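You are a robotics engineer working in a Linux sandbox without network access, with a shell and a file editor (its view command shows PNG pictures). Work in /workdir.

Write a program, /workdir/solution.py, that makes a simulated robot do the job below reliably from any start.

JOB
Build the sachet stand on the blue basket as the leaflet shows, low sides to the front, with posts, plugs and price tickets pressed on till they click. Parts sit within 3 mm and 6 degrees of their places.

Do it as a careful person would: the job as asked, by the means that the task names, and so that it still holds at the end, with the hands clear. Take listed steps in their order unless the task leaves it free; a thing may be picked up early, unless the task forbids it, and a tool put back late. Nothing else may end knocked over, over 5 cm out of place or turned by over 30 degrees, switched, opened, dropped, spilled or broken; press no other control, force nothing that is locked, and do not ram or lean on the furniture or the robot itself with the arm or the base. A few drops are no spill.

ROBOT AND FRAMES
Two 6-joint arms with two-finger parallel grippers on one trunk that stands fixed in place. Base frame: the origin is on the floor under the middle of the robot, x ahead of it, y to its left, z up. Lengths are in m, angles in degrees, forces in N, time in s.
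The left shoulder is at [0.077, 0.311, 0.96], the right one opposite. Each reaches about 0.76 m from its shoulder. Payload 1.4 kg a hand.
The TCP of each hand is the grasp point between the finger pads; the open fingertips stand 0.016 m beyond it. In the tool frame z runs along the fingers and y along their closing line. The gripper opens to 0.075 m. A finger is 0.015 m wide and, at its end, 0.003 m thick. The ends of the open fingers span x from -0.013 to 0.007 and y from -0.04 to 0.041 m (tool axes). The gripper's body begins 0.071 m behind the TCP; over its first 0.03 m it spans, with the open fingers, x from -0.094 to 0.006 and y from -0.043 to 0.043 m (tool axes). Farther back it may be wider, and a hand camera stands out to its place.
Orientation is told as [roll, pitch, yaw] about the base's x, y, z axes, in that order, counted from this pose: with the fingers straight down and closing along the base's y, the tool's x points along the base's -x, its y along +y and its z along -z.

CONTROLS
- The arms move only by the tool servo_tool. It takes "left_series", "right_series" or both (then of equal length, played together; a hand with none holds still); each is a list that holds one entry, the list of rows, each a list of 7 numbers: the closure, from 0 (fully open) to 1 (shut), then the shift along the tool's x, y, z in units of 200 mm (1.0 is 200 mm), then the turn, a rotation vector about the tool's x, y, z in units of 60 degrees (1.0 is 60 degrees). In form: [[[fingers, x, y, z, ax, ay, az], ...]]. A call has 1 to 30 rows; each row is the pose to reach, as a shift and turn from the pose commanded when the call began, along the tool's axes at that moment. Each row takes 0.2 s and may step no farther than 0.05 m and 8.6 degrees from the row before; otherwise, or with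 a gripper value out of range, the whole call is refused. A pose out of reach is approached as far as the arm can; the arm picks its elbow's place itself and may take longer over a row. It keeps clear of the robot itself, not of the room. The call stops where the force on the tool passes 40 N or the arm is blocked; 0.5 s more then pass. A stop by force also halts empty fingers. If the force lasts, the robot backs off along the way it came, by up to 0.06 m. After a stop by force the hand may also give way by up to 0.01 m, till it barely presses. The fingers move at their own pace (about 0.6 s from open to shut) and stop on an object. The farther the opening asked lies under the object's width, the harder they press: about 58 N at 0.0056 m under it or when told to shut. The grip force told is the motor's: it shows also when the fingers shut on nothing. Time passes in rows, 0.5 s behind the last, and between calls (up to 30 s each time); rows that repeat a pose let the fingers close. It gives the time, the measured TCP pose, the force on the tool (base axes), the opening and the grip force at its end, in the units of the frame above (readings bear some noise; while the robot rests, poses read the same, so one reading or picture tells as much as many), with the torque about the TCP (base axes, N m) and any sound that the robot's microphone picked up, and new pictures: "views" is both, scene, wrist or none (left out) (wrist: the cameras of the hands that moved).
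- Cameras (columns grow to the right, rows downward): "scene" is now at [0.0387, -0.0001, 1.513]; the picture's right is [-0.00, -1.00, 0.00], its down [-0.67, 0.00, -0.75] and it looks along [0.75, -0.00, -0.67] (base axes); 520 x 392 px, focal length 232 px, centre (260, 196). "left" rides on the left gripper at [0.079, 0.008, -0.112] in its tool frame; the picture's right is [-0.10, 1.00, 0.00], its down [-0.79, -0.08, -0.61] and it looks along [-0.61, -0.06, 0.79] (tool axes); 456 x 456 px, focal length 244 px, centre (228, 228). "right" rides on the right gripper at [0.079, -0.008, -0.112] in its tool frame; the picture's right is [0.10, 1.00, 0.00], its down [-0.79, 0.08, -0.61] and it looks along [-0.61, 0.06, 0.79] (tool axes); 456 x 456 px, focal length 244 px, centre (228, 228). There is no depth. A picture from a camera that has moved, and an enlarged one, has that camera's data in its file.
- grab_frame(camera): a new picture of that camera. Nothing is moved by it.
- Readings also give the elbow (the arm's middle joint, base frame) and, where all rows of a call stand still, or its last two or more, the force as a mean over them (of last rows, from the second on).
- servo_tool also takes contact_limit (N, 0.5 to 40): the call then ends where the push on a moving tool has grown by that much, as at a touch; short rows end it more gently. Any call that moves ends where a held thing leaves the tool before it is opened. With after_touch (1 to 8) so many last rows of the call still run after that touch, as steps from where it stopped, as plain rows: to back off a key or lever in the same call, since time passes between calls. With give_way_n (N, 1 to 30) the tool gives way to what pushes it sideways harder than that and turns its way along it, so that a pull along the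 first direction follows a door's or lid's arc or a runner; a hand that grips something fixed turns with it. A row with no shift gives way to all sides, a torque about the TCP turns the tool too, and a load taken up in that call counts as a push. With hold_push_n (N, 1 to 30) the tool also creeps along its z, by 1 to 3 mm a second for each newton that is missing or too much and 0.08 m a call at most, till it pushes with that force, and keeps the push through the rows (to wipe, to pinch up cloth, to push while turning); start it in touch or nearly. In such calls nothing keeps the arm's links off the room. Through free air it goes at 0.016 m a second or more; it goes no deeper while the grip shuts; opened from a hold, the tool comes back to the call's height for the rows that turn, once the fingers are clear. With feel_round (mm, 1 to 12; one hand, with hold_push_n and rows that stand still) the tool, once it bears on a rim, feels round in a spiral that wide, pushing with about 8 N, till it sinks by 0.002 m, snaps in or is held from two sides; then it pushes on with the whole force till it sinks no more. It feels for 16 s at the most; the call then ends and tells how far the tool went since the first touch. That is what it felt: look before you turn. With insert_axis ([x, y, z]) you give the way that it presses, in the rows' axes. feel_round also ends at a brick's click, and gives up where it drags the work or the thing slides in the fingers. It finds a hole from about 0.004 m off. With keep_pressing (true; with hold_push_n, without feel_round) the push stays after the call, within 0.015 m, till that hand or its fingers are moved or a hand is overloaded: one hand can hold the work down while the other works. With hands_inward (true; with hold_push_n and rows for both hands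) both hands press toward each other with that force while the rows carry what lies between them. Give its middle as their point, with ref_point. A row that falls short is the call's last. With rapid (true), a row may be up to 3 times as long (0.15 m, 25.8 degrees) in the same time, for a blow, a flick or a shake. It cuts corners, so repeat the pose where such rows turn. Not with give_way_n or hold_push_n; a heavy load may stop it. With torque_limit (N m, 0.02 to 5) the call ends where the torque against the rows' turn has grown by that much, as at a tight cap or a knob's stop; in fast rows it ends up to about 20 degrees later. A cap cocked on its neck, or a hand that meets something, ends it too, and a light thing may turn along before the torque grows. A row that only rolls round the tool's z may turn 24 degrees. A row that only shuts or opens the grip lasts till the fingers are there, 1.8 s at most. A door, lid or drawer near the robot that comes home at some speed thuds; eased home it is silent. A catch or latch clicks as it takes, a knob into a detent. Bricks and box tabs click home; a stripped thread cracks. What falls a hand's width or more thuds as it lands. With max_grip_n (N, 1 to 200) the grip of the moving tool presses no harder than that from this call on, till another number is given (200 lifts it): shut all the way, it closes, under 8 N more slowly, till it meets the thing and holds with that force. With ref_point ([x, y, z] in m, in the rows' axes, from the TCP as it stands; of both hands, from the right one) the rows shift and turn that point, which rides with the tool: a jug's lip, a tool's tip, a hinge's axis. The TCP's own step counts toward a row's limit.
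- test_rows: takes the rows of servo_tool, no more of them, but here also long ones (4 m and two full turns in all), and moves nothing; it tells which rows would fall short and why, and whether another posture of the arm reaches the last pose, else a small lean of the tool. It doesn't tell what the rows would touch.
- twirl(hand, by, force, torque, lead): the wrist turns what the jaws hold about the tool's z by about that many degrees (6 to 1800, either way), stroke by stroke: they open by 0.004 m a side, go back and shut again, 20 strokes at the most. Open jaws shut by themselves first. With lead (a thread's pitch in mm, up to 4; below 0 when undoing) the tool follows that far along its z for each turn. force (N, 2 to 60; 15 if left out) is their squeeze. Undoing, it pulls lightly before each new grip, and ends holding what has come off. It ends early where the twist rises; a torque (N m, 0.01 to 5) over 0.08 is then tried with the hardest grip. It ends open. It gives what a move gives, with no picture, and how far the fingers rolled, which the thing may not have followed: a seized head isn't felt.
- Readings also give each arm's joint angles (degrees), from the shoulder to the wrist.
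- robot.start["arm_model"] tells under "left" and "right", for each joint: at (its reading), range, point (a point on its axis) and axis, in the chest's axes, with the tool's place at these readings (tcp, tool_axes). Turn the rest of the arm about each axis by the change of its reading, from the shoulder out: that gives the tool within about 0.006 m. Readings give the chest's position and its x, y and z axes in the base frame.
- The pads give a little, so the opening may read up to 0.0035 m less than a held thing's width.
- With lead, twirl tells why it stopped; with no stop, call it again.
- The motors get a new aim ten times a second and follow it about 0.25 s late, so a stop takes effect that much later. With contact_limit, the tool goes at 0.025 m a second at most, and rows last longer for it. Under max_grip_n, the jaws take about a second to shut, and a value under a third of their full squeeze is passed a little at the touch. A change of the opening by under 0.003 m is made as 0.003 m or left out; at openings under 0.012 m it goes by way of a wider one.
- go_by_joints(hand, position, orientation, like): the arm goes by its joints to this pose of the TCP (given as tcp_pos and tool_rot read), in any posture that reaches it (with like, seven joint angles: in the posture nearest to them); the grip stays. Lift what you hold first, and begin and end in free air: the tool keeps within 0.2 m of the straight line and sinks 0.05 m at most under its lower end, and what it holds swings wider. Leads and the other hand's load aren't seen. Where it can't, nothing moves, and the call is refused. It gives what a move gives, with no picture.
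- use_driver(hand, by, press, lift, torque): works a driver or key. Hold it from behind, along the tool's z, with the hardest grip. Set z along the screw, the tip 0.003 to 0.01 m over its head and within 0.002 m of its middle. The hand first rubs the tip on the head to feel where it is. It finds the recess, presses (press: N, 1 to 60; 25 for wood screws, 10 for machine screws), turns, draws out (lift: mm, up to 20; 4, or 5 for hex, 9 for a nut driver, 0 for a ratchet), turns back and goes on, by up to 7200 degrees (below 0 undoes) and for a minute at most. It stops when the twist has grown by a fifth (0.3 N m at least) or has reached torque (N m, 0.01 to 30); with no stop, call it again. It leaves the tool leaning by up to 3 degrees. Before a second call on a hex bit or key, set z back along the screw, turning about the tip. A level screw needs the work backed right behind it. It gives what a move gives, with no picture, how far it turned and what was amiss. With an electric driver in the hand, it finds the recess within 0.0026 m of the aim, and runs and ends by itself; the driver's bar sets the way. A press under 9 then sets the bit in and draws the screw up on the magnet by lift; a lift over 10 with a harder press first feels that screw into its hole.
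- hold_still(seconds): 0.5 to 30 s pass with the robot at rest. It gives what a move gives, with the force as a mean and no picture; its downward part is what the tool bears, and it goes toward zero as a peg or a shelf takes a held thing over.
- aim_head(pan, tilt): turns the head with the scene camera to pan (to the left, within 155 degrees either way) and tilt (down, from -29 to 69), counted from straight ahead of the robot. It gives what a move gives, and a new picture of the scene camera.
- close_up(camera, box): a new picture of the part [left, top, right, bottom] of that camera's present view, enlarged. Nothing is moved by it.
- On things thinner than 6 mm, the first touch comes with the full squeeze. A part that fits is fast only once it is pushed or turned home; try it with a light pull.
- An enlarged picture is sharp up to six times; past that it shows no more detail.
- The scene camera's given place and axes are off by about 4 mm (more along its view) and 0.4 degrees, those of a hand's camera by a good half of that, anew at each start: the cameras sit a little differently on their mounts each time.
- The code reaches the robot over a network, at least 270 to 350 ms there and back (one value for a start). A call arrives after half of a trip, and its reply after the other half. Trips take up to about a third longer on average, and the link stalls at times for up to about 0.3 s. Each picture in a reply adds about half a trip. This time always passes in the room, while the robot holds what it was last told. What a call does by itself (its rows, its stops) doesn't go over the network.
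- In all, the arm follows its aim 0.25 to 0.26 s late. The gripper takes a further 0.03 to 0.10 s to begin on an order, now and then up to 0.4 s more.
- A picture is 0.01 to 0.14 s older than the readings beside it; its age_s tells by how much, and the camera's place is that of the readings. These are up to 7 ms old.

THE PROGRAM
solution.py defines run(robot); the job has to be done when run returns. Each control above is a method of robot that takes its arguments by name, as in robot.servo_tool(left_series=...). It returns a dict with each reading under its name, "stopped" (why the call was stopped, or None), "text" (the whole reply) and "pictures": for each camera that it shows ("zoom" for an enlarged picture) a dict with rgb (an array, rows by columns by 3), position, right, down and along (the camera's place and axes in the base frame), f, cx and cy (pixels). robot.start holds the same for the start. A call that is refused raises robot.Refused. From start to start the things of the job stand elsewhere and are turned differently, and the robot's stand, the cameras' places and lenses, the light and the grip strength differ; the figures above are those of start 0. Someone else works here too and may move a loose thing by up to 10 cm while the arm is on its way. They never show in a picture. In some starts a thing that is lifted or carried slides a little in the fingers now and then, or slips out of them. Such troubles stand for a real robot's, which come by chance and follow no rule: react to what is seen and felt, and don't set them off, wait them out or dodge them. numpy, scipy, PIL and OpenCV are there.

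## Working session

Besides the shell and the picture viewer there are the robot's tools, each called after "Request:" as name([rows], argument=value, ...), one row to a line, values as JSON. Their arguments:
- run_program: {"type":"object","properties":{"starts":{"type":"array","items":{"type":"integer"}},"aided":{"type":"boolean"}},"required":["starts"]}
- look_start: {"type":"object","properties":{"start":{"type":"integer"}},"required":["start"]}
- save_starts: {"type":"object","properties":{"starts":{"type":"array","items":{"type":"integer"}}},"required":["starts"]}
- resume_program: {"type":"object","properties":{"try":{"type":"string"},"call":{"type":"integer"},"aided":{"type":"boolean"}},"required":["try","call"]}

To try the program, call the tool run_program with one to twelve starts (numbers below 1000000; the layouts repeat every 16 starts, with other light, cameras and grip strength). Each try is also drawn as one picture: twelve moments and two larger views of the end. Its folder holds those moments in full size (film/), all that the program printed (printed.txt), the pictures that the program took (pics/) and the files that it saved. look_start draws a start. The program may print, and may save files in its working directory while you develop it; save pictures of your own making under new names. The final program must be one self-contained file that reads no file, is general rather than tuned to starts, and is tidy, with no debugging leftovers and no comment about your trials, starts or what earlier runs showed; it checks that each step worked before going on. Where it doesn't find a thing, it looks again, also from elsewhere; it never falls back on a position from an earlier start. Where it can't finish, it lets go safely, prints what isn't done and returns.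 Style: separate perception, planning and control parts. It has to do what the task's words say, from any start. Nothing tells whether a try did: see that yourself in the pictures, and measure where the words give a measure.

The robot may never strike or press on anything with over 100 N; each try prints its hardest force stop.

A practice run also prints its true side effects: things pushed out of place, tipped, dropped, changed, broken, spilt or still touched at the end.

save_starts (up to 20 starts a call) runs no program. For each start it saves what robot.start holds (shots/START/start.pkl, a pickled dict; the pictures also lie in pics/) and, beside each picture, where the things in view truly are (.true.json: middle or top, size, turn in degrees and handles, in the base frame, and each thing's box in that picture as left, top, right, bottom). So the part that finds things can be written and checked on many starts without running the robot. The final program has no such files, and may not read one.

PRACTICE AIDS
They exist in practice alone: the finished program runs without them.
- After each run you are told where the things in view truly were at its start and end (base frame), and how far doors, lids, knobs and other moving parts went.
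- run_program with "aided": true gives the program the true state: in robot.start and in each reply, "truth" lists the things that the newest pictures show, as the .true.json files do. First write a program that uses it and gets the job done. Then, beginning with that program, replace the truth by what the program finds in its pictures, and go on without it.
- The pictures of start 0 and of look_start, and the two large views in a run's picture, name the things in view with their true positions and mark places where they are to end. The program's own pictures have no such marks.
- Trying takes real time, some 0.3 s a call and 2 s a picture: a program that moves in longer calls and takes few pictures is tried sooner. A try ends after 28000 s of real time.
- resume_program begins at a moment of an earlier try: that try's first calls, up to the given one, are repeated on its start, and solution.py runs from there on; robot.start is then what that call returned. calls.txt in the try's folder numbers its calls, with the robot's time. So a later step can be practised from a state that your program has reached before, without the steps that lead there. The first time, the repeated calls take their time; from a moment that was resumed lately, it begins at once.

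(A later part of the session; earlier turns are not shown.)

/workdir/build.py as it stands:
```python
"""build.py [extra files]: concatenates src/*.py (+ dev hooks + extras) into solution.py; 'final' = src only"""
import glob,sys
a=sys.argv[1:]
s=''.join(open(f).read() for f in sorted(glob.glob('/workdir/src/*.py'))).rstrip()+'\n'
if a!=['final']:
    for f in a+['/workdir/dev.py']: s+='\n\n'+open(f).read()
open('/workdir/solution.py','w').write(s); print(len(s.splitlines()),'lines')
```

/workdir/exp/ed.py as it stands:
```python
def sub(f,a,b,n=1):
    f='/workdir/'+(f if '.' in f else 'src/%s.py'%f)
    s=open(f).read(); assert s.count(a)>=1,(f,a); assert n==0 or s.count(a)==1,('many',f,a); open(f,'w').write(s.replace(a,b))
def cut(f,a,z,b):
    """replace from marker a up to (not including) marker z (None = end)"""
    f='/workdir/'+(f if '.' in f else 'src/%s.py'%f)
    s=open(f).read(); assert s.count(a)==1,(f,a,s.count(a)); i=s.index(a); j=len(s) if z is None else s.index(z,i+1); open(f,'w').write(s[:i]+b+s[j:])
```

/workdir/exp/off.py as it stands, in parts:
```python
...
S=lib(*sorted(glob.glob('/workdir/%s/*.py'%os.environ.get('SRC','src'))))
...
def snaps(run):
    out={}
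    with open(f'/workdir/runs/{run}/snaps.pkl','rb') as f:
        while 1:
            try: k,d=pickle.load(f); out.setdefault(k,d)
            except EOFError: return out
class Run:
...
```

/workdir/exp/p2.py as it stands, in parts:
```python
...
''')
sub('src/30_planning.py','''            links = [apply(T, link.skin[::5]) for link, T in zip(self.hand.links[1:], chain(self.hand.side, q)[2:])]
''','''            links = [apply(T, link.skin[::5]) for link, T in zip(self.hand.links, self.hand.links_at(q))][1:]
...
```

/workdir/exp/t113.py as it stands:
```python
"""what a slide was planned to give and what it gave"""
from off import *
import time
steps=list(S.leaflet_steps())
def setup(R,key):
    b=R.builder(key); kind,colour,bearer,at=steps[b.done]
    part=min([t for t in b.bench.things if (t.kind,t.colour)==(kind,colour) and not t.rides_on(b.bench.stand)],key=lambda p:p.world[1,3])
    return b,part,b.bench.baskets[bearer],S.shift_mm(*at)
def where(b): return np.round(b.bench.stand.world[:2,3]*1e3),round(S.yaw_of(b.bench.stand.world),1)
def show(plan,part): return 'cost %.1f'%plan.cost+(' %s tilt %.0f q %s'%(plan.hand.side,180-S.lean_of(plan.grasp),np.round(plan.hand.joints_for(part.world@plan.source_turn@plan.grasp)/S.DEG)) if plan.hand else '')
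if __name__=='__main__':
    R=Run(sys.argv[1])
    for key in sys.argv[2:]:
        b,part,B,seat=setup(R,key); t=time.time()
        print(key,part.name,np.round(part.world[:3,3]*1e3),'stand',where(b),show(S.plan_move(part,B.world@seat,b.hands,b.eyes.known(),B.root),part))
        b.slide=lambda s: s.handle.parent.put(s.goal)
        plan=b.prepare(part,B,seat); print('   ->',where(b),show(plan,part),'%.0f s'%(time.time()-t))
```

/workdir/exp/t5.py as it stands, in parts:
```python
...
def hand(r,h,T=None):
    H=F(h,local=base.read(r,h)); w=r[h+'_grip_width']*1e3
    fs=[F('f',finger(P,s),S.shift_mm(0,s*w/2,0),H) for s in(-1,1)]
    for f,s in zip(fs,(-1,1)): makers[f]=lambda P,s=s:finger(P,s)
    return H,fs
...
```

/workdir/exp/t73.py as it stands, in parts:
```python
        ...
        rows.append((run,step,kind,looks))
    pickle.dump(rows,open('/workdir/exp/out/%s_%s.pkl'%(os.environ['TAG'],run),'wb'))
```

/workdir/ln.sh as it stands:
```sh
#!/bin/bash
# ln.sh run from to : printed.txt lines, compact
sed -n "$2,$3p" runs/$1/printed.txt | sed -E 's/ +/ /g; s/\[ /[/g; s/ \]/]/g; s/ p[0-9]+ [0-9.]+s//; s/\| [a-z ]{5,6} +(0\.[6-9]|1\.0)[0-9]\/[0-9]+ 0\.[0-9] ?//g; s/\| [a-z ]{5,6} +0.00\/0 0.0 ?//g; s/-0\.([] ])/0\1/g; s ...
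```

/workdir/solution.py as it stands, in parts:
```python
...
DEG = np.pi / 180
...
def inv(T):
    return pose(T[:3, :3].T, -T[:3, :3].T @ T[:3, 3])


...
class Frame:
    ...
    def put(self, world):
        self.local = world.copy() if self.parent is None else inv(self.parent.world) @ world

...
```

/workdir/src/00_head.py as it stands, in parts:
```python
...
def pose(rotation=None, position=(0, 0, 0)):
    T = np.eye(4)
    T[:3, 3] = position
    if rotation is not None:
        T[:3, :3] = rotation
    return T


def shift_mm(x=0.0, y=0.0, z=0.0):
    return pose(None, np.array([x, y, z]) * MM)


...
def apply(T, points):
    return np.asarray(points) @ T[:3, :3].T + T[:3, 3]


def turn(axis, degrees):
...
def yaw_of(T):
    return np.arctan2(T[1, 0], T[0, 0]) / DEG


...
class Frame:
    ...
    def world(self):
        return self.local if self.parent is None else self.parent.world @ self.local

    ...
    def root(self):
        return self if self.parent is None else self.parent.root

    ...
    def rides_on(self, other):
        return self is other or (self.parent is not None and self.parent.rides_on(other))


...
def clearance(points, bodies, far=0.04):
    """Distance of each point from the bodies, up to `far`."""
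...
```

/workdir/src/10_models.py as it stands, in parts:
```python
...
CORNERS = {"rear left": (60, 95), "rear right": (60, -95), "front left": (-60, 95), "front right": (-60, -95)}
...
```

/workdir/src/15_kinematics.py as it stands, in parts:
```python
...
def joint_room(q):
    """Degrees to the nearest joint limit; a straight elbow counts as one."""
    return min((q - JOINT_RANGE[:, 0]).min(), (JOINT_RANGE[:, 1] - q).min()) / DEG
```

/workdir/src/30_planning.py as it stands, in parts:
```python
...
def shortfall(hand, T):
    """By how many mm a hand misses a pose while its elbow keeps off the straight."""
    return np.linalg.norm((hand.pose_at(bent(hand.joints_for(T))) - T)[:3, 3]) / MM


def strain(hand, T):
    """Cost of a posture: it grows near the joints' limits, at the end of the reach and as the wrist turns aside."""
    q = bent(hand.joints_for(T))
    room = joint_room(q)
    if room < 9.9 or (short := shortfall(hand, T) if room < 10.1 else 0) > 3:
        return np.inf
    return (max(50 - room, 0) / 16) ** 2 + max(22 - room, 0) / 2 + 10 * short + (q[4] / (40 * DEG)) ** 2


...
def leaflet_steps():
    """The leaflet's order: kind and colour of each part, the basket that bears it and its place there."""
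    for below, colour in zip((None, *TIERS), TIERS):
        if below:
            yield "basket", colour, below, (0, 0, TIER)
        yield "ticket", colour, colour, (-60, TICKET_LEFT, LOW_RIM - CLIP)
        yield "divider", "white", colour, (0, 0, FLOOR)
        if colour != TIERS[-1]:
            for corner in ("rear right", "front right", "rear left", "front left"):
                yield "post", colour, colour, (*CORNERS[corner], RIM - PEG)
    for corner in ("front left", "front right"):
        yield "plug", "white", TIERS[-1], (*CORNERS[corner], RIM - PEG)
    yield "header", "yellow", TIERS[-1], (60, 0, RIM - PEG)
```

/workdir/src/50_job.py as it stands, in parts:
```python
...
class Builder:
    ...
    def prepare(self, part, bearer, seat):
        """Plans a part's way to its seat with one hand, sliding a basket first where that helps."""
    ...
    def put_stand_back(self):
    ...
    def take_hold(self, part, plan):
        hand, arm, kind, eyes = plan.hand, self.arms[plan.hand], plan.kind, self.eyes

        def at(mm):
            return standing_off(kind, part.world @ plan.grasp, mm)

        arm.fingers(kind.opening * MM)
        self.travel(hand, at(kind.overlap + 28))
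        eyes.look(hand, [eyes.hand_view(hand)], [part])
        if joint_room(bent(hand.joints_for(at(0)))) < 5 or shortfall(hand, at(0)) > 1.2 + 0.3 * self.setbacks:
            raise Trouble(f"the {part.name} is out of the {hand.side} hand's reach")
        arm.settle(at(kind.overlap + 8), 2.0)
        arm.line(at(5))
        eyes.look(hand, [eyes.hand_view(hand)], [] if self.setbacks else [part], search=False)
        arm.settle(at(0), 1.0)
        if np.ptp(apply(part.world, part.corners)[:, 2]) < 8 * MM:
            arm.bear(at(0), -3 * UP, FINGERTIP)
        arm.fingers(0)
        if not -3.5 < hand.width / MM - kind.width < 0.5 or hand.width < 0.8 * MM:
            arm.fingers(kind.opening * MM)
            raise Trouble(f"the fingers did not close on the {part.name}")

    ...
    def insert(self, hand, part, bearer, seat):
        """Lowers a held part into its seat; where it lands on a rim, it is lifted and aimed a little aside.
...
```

```bash
cd /workdir && cat > /tmp/e.py <<'E'
import sys; sys.path.insert(0,'/workdir/exp')
from ed import *
sub('30_planning','''    room = joint_room(q)
    if room < 9.9 or (short := shortfall(hand, T) if room < 10.1 else 0) > 3:
        return np.inf
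    return (max(50 - room, 0) / 16) ** 2 + max(22 - room, 0) / 2 + 10 * short + (q[4] / (40 * DEG)) ** 2
''','''    room, short = joint_room(q), shortfall(hand, T) if q[2] < 25 * DEG else 0
    if room < 9.9 or short > 4:
        return np.inf
    return (max(50 - room, 0) / 16) ** 2 + max(22 - room, 0) / 2 + 5 * short + (q[4] / (40 * DEG)) ** 2
''')
sub('50_job','1.2 + 0.3 * self.setbacks','2.5 + 0.3 * self.setbacks')
E
./py /tmp/e.py; cat > exp/t116.py <<'E'
"""header plans over many runs"""
from t113 import *
for run in sys.argv[1:]:
    run=os.path.basename(run); R=Run(run); key='step18' if run>'035' else 'step16'
    if key not in R.snaps: continue
    R.snaps[key]['b']['done']=18; b,part,B,seat=setup(R,key); t=time.process_time()
    for p,c in zip([t for t in b.bench.things if t.kind=='plug'],("front left","front right")): p.parent,p.local=B,S.shift_mm(*S.CORNERS[c],S.RIM-S.PEG)
    was=b.bench.stand.world.copy(); b.slide=lambda s: s.handle.parent.put(s.goal)
    plan=b.prepare(part,B,seat)
    print(run,'L%d'%(int(run.split('start')[1])%16),np.round((b.bench.stand.world-was)[:2,3]*1e3),show(plan,part),plan.hand and 'hd %.0f'%S.yaw_of(plan.grasp@S.pose(S.turn('y',180))),'%.0f s'%(time.process_time()-t),flush=True)
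E
L="runs/034_* runs/041_* runs/027_start172 runs/024_start44 runs/024_start42 runs/027_start169 runs/027_start171"; (./py exp/t116.py $L > /tmp/hp_new.txt 2>&1; SRC=bak/src_039 ./py exp/t116.py $L > /tmp/hp_old.txt 2>&1); cat /tmp/hp_new.txt
```

```text
Still running in the background as job /tmp/bash_jobs.1000/65734ae40bfe (pid 11609).
```

```bash
cd /workdir; paste -d'|' <(cut -c5-95 /tmp/hp_new.txt) <(cut -d' ' -f3- /tmp/hp_old.txt | cut -c1-80) | tr -s ' '; wc -l /tmp/survey2.txt; awk '$7!=8' /tmp/survey2.txt | cut -c1-140; grep 103 /tmp/survey2.txt
```

```text
start77 L13 [-15. 60.] cost 11.1 right tilt 70 q [ 6. 81. 38. -5. -23. -6.] hd 30 39 |[-15. 60.] cost 11.1 right tilt 70 q [ 6. 81. 38. -5. -23. -6.] hd 30 22 s
start78 L14 [-15. 80.] cost 18.2 right tilt 72 q [ 9. 83. 35. -6. -15. -5.] hd 25 33 |[-15. 80.] cost 18.2 right tilt 72 q [ 9. 83. 35. -6. -15. -5.] hd 25 16 s
start79 L15 [-15. 80.] cost 5.5 right tilt 70 q [ 8. 68. 66. -24. -14. -5.] hd 40 94 s|[-15. 80.] cost 5.5 right tilt 70 q [ 8. 68. 66. -24. -14. -5.] hd 40 58 s
start80 L0 [-30. 60.] cost 8.2 right tilt 70 q [ 7. 81. 37. -6. -29. -11.] hd 40 45 s|[-30. 60.] cost 8.2 right tilt 70 q [ 7. 81. 37. -6. -29. -11.] hd 40 26 s
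start81 L1 [-30. -40.] cost 5.6 left tilt 70 q [-16. 77. 45. -14. 26. 13.] hd -45 32 s|[-30. -40.] cost 5.6 left tilt 70 q [-16. 77. 45. -14. 26. 13.] hd -45 21 s
start82 L2 [-30. 60.] cost 6.9 right tilt 72 q [ 7. 75. 52. -18. -28. -11.] hd 45 64 s|[-30. 60.] cost 6.9 right tilt 72 q [ 7. 75. 52. -18. -28. -11.] hd 45 37 s
start83 L3 [0. 0.] cost 10.4 right tilt 70 q [ 1. 76. 47. -10. -33. -15.] hd 30 1 s|[0. 0.] cost 10.4 right tilt 70 q [ 1. 76. 47. -10. -33. -15.] hd 30 1 s
start84 L4 [ 0. 60.] cost 4.3 right tilt 66 q [ 6. 68. 61. -17. -21. -8.] hd 45 28 s|[ 0. 60.] cost 4.3 right tilt 66 q [ 6. 68. 61. -17. -21. -8.] hd 45 19 s
start85 L5 [-15. -40.] cost 7.1 left tilt 70 q [-13. 82. 36. -2. 28. 11.] hd -50 40 s|
start86 L6 [-30. -80.] cost 10.7 left tilt 70 q [-16. 81. 37. -9. 19. 5.] hd -35 67 s|
start87 L7 [-30. -40.] cost 11.1 left tilt 72 q [-17. 82. 36. -12. 19. 5.] hd -35 57 s|
start88 L8 [-30. -60.] cost 5.9 left tilt 70 q [-15. 78. 44. -10. 26. 11.] hd -45 65 s|
start103 L7 [-15. -40.] cost 10.5 left tilt 72 q [-17. 82. 37. -13. 18. 5.] hd -35 65 |
start106 L10 [ 0. -140.] cost 15.7 right tilt 72 q [ 28. 77. 48. -18. 21. 10.] hd -25|
start108 L12 [-60. -20.] cost 28.2 left tilt 74 q [-19. 90. 23. -8. 12. 6.] hd -40 24|
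start172 L12 [-60. -20.] cost 30.8 left tilt 75 q [-19. 90. 23. -9. 13. 6.] hd -40 20|
start44 L12 [-60. -20.] cost 21.8 left tilt 74 q [-19. 89. 24. -9. 13. 6.] hd -40 21 |
start42 L10 [ -15. -120.] cost 21.7 right tilt 74 q [ 28. 77. 48. -22. 21. 10.] hd -25 |
start169 L9 [-15. 60.] cost 10.9 right tilt 70 q [ 3. 79. 42. -9. -35. -15.] hd 30 23 |
start171 L11 [ 0. 60.] cost 6.0 right tilt 70 q [ 2. 73. 54. -10. -43. -17.] hd 50 74 s|
48 /tmp/survey2.txt
031_start74 L10 aims 1 1 fits 11 plug [ 469 -406] -77 0.90/91 | others min 0.73 []
036_start92 L12 aims 1 1 fits 10 plug [ 492 -381] 66 0.90/86 | others min 0.74 []
039_start104 L8 aims 1 1 fits 11 plug [ 483 -400] -72 0.84/85 | others min 0.72 []
039_start112 L0 aims 3 1 fits 9 plug [ 471 -395] -85 0.74/77 0.75/77 | others min 0.88 []
036_start93 L13 aims 1 1 fits 8 plug [ 458 -392] 78 0.99/103 | others min 0.90 []
039_start103 L7 aims 1 1 fits 8 plug [ 470 -385] 81 0.98/84 | others min 0.93 []
```

```bash
cd /workdir && kill -- -$(cat /tmp/bash_jobs.1000/65734ae40bfe/pid); cat exp/mksnap.py; ./py exp/mksnap.py 041_start108 748; ./py build.py exp/opt_snap.py; grep -h "=== step 16" runs/024_start44/printed.txt runs/027_start172/printed.txt runs/019_start28/printed.txt | head
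```

```text
"""mksnap.py RUN CALL [LAST]: writes exp/opt_snap.py for resume_program at that call"""
import pickle,sys,base64
with open(f'/workdir/runs/{sys.argv[1]}/snaps.pkl','rb') as f:
    while 1:
        k,d=pickle.load(f)
        if k.startswith('step') and d['call']==int(sys.argv[2]): break
s='_SNAP = %r\n'%base64.b64encode(pickle.dumps(d))
if len(sys.argv)>3: s+='_LAST = %s\n'%sys.argv[3]
if d['eyes'][-1]: s+='''_m0 = Builder.mount
def _m(s, *a): s.setbacks = max(s.setbacks, 1 if s.done == %d else 0); return _m0(s, *a)
Builder.mount = _m
'''%d['b']['done']
open('/workdir/exp/opt_snap.py','w').write(s); print(k,len(s))
step18 35140
2325 lines
=== step 16 yellow header call 643 time 1486.5 cpu 127
=== step 16 yellow header call 652 time 1517.7 cpu 129
=== step 16 yellow header call 703 time 1675.2 cpu 153
=== step 16 yellow header call 712 time 1688.8 cpu 162
=== step 16 yellow header call 721 time 1702.8 cpu 171
=== step 16 yellow header call 730 time 1716.8 cpu 180
=== step 16 yellow header call 739 time 1730.4 cpu 189
=== step 16 yellow header call 748 time 1744.5 cpu 198
=== step 16 yellow header call 757 time 1758.4 cpu 207
=== step 16 yellow header call 728 time 1692.9 cpu 186
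```

Request:
resume_program(try="041_start108", call=748)

```text
start 108: the program ran to its end; ended at 2006 s after 64 calls; force stops 0; side effects: none; picture: runs/042_start108/film.png
truly, at the start (base frame, m): blue basket middle [0.601, -0.056, 0.762], turned -93.0 degrees; basket divider middle [0.527, -0.209, 0.774], turned -93.0 degrees; red basket middle [0.72, 0.207, 0.762], turned -81.0 degrees; basket divider middle [0.525, -0.249, 0.774], turned -93.0 degrees; green basket middle [0.677, -0.363, 0.762], turned -93.0 degrees; basket divider middle [0.523, -0.289, 0.774], turned -93.0 degrees; header sign middle [0.782, -0.077, 0.781], turned -82.0 degrees; blue price ticket middle [0.449, -0.092, 0.769], turned -92.0 degrees; blue post middle [0.451, 0.221, 0.788], turned -77.0 degrees; blue post middle [0.46, 0.182, 0.788], turned -77.0 degrees; blue post middle [0.47, 0.143, 0.788], turned -77.0 degrees; blue post middle [0.479, 0.104, 0.788], turned -77.0 degrees; red price ticket middle [0.453, 0.023, 0.769], turned -92.0 degrees; red post middle [0.494, 0.231, 0.788], turned -77.0 degrees; red post middle [0.503, 0.192, 0.788], turned -77.0 degrees; red post middle [0.512, 0.153, 0.788], turned -77.0 degrees
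truly, at the end (base frame, m): blue basket middle [0.579, -0.042, 0.762], turned -85.0 degrees; basket divider middle [0.578, -0.042, 0.97], turned -85.0 degrees; red basket middle [0.579, -0.042, 0.862], turned -85.0 degrees; basket divider middle [0.579, -0.042, 0.87], turned -85.0 degrees; green basket middle [0.578, -0.042, 0.962], turned -85.0 degrees; basket divider middle [0.579, -0.042, 0.77], turned -85.0 degrees; header sign middle [0.638, -0.037, 1.004], turned -85.0 degrees; blue price ticket middle [0.515, -0.002, 0.773], turned -85.0 degrees; blue post middle [0.511, 0.048, 0.812], turned -96.0 degrees; blue post middle [0.631, 0.058, 0.812], turned -95.0 degrees; blue post middle [0.527, -0.141, 0.812], turned -96.0 degrees; blue post middle [0.646, -0.132, 0.812], turned -95.0 degrees; red price ticket middle [0.515, -0.002, 0.873], turned -85.0 degrees; red post middle [0.511, 0.048, 0.912], turned -86.0 degrees; red post middle [0.63, 0.058, 0.912], turned -95.0 degrees; red post middle [0.527, -0.142, 0.912], turned -96.0 degrees
```

```bash
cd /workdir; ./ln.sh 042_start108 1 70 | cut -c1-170
```

```text
=== step 18 yellow header call 748 time 1804.4 cpu 2
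 hold left blue pillar tilt 68 hd 0 [-9 0 4] w 18 q [-31 45 113 -45 -19 -7]
 fit001 c754 0.84/396 | left [-0.4 0.3 0.1][0 0 -0.1] | header 0.50/2 0.1 | ticket 0.95/21 1.4
 settle 1 [-1 -1.1 0.8] [0.1 -0.2 -0.1]
 fit002 c757 0.77/318 | left [0 -0.5 -0.3][0.1 0.1 0] | post r 0.59/41 0.3 
 settle 1 [0 -0.2 1.2] [0.2 0.1 0]
 width 0.017
 fit003 c766 0.87/919 | left [0 -0.2 0.8][0 -0.1 0.2] | blue b 0.87/668 24.3 | ticket 0.96/113 1.2 
 hold right yellow header tilt 75 hd 10 [-16 -98 64] w 16 q [7 89 26 -6 -10 2]
 fit004 c774 1.00/73 | right [-0.9 0.8 1.1][0 -0.2 0] | header 1.00/73 4.8
 settle 4 [0.9 0 1.7] [-0.1 -0.3 0.1]
 fit005 c780 0.90/116 | right [0 0.6 0.3][-0.1 -0.2 0] 
 settle 2 [1.1 0.3 1] [-0.2 -0.4 -0.3]
 width 0.0143
 fit006 c788 0.97/501 | right [-0.1 -1 -0.1][0.2 0.1 0] | grip [-2.7 1 1.4][-0.1 2.4 0.4] 0.97/58 | header 0.93/30 1.1 
 fit007 c791 0.95/93 | right [2.1 -1.4 0][0.3 0.3 0.1] | grip [-0.4 0 0.6][0.4 0.8 0.1] 0.97/58 
 seen c791 [0.1 -2.8 43.7] [0.7 0 -0.6] F 
 fit008 c794 0.96/462 | right [0.7 -0.6 1.8][0.5 -0.2 -0.1] | grip [-0.3 -0.4 -0.8][-1.2 2 -0.3] 0.97/116 
 seen c794 [-2.8 1.7 20.6] [1.7 0.3 1.1] F 
 settle 2 [0 -0.2 -0.1] [0.1 -0.1 -0.1]
 settle c796 [0.2 -0.4 16.2] [-0.1 0.1 0] F [1.9 -0.8 0.4]
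 shift c797 [0.5 -0.7 10.5] [-0.2 0.2 0] F [0.9 -0.2 1.5]
 shift c798 [1.6 -0.3 9.4] [-0.7 0.2 0] F [-0.2 0.3 1.2]
 shift c799 [1.6 -0.3 6.8] [-0.6 0.2 0] F [1.4 -0.4 2.2]
 shift c800 [1.8 -0.7 0.8] [-0.6 0.2 -0.1] F [0.2 -0.3 1.5]
 fingers c802 [1.7 -0.6 0.5] [-0.6 0.2 -0.1] F [-0.5 -0.4 -1.0]
 shift c803 [0 0 0] [0 0 0] F [0.2 0.8 -2.3]
 fit009 c805 0.97/427 | right [-0.2 0.9 -0.1][-0.2 0 0] 
 seen c805 [0.7 0.3 -0.1] [0.5 -0.2 0.4] F 
 fit016 c811 0.99/866 | scene camera [0 0.1 0.1][0 0 0] 
 survey: missing []
 fit017 c812 0.98/635 | left [0 0 0][0 0 0] 
 seen c812 [0 0 0] [0 0 0] F 
the stand is built
calls 812 pics 18 real 283 s cpu 32 
```

View /workdir/runs/042_start108/film.png

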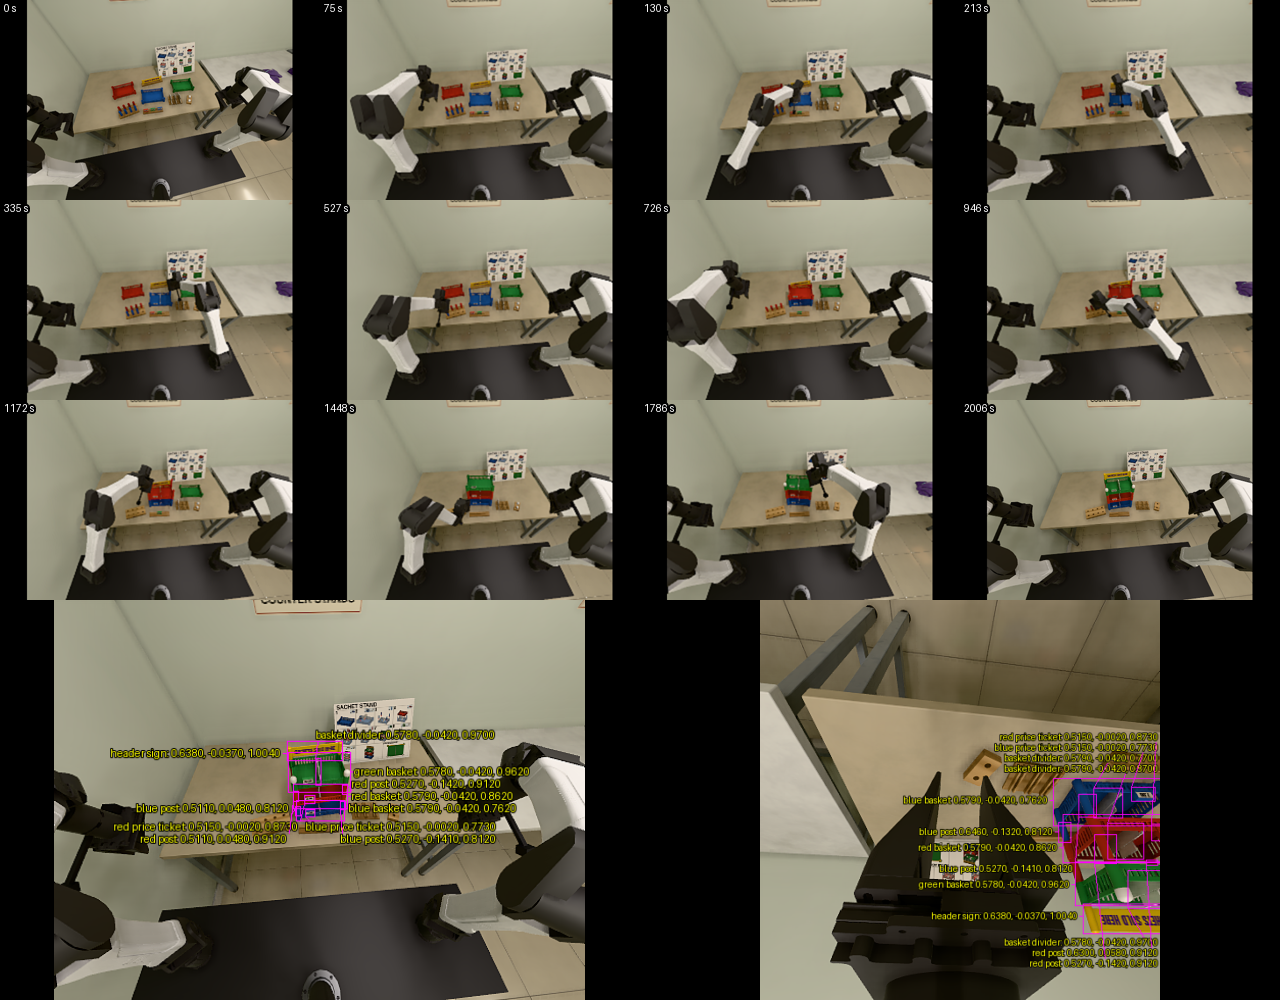

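```bash
cd /workdir && cat > exp/t117.py <<'E'
"""header step with slides that pivot"""
from t113 import *
def dragged(T,pivot,goal):
    shift=S.apply(goal,pivot)-S.apply(T,pivot); n=np.linalg.norm(shift); shift*=max(n-0.005,0)/n
    for _ in range(10):
        p=S.apply(T,pivot); l=(p-T[:3,3])[:2]; st=shift/10
        T=S.pose(None,p+st)@S.pose(S.turn('z',(l[0]*st[1]-l[1]*st[0])/(2*l@l)/S.DEG))@S.pose(None,-p)@T
    return T
for arg in sys.argv[1:]:
    run,dx=arg.split(':'); R=Run(run); key='step18' if run>'035' else 'step16'
    R.snaps[key]['b']['done']=18; b,part,B,seat=setup(R,key); t=time.process_time(); part.root.put(S.shift_mm(float(dx))@part.root.world)
    for p,c in zip([t for t in b.bench.things if t.kind=='plug'],("front left","front right")): p.parent,p.local=B,S.shift_mm(*S.CORNERS[c],S.RIM-S.PEG)
    if b.home is None: b.home=b.bench.stand.world.copy()
    out=[]
    def slide(s):
        k=s.handle.parent; k.put(dragged(k.world,s.handle.local[:3,3],s.goal)); a=S.inv(b.home)@k.world
        others=[t for t in b.bench.things if not t.rides_on(k)]
        out.append('%s(%.0f %.0f %.0f° gap %.0f)'%(s.plan.hand.side[0],*(k.world-b.home)[:2,3]*1e3,S.yaw_of(a),1e3*S.clearance(S.apply(k.world,k.skin),others).min()))
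    b.slide=slide
    for n in range(8):
        plan=b.prepare(part,B,seat)
        if plan.hand or not out: break
    out.append(show(plan,part)+(' hd %.0f'%S.yaw_of(plan.grasp@S.pose(S.turn('y',180))) if plan.hand else '')); part.parent,part.local=B,seat
    try: b.put_stand_back()
    except S.Trouble as e: out.append(str(e))
    print(arg,*out,'%.0f s'%(time.process_time()-t),flush=True)
E
(./py exp/t117.py 041_start108:0 041_start108:3 041_start108:5 027_start172:0 027_start172:3 > /tmp/a.txt 2>&1 &); timeout 560 ./py exp/t117.py 024_start44:0 024_start44:-2 024_start44:4 041_start106:3 024_start42:3; cat /tmp/a.txt
```

```text
024_start44:0 l(-30 4 10° gap 17) cost 31.9 right tilt 74 q [  7.  86.  31.  -8. -10.   2.] hd 10 21 s
024_start44:-2 l(-30 4 10° gap 17) cost 29.7 right tilt 74 q [  6.  88.  28.  -6. -16.  -0.] hd 15 22 s
024_start44:4 l(-30 4 10° gap 17) cost 36.4 right tilt 74 q [  7.  89.  25.  -5. -10.   2.] hd 10 18 s
041_start106:3 l(32 -103 23° gap 40) cost 27.5 left tilt 74 q [-24.  87.  28.  -9.   1.   2.] hd -55 r(-0 -5 -0° gap 29) 82 s
024_start42:3 l(28 -90 19° gap 40) l(40 -125 31° gap 40) cost 22.7 right tilt 74 q [ 30.  86.  30. -10.  33.  14.] hd -35 r(3 -4 -0° gap 26) 105 s
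041_start108:0 l(-22 9 7° gap 26) cost 42.0 right tilt 75 q [  7.  89.  26.  -6. -10.   2.] hd 10 24 s
041_start108:3 l(-22 9 7° gap 26) cost 51.0 right tilt 75 q [ 9. 89. 25. -6. -4.  3.] hd 5 21 s
041_start108:5 l(6 27 -9° gap 15) cost 59.7 right tilt 75 q [ 9. 92. 19. -3. -4.  3.] hd 5 19 s
027_start172:0 l(-25 4 10° gap 23) cost 38.3 right tilt 74 q [  7.  88.  28.  -6. -10.   2.] hd 10 19 s
027_start172:3 l(-25 4 10° gap 23) cost 46.7 right tilt 74 q [  7.  91.  21.  -3. -10.   2.] hd 10 17 s
```

```bash
cd /workdir && ./py build.py final && awk 'length>120' solution.py | wc -l; ./py -m pyflakes solution.py 2>&1 | head; diff bak/final_039.py solution.py; cp solution.py bak/final_043.py; rm -rf bak/src_043; cp -r src bak/src_043
```

```text
2197 lines
0
python3.13: No module named pyflakes
6a7
> import copy
594a596,603
>     def without(self, scene):
>         """This view with all that the models cover painted black."""
>         pixels = np.mgrid[:self.size[0]:2, :self.size[1]:2].T
>         free = np.isinf(self.cast(pixels.reshape(-1, 2) + 0.5, scene)[0]).reshape(pixels.shape[:2])
>         rest = copy.copy(self)
>         rest.rgb, rest._maps = self.rgb * cv2.resize(np.uint8(free), self.size.tolist())[..., None], {}
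>         return rest
> 
935a945
>     view = view.without(known)
940d949
<     amount *= np.isinf(view.cast(pixels, known)[0])
944c953
<     while amount.max() > 0.2 and len(found) < 10 * len(yaws):
---
>     while amount.max() > 0.12 and len(found) < 10 * len(yaws):
1162c1171,1172
<             best = max(best, (fit.support()[0], thing.world), key=lambda sighting: sighting[0])
---
>             share, expected = fit.support()
>             best = max(best, (share * min(expected / 40, 1), thing.world), key=lambda sighting: sighting[0])
1292c1302
<             for end, heading, more in itertools.product(both(1), range(5, 61, 5), (0, 2)):
---
>             for end, heading, (more, up) in itertools.product(both(1), range(5, 61, 5), ((0, 0), (2, 0), (3, 2))):
1294,1295c1304,1305
<                 yield (cost + (55 - heading) ** 2 / 120,
<                        pinch((0, 95 * end, 58), -heading * end, tilt + more, 16 - 0.8 * past_axis))
---
>                 yield (cost + (55 - heading) ** 2 / 120 + 2 * up,
>                        pinch((0, 95 * end, 58 + up), -heading * end, tilt + more, 16 - 0.8 * past_axis))
1338a1349,1353
> def shortfall(hand, T):
>     """By how many mm a hand misses a pose while its elbow keeps off the straight."""
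>     return np.linalg.norm((hand.pose_at(bent(hand.joints_for(T))) - T)[:3, 3]) / MM
> 
> 
1340,1343c1355,1360
<     """Cost of a posture: it grows near the joints' limits and as the wrist turns aside."""
<     q = hand.joints_for(T)
<     room = joint_room(q)
<     return np.inf if room < 10 else (max(50 - room, 0) / 16) ** 2 + (q[4] / (40 * DEG)) ** 2 + max(22 - room, 0) / 2
---
>     """Cost of a posture: it grows near the joints' limits, at the end of the reach and as the wrist turns aside."""
>     q = bent(hand.joints_for(T))
>     room, short = joint_room(q), shortfall(hand, T) if q[2] < 25 * DEG else 0
>     if room < 9.9 or short > 4:
>         return np.inf
>     return (max(50 - room, 0) / 16) ** 2 + max(22 - room, 0) / 2 + 5 * short + (q[4] / (40 * DEG)) ** 2
1981c1998
<         if joint_room(hand.joints_for(at(0))) < 5:
---
>         if joint_room(bent(hand.joints_for(at(0)))) < 5 or shortfall(hand, at(0)) > 2.5 + 0.3 * self.setbacks:
```

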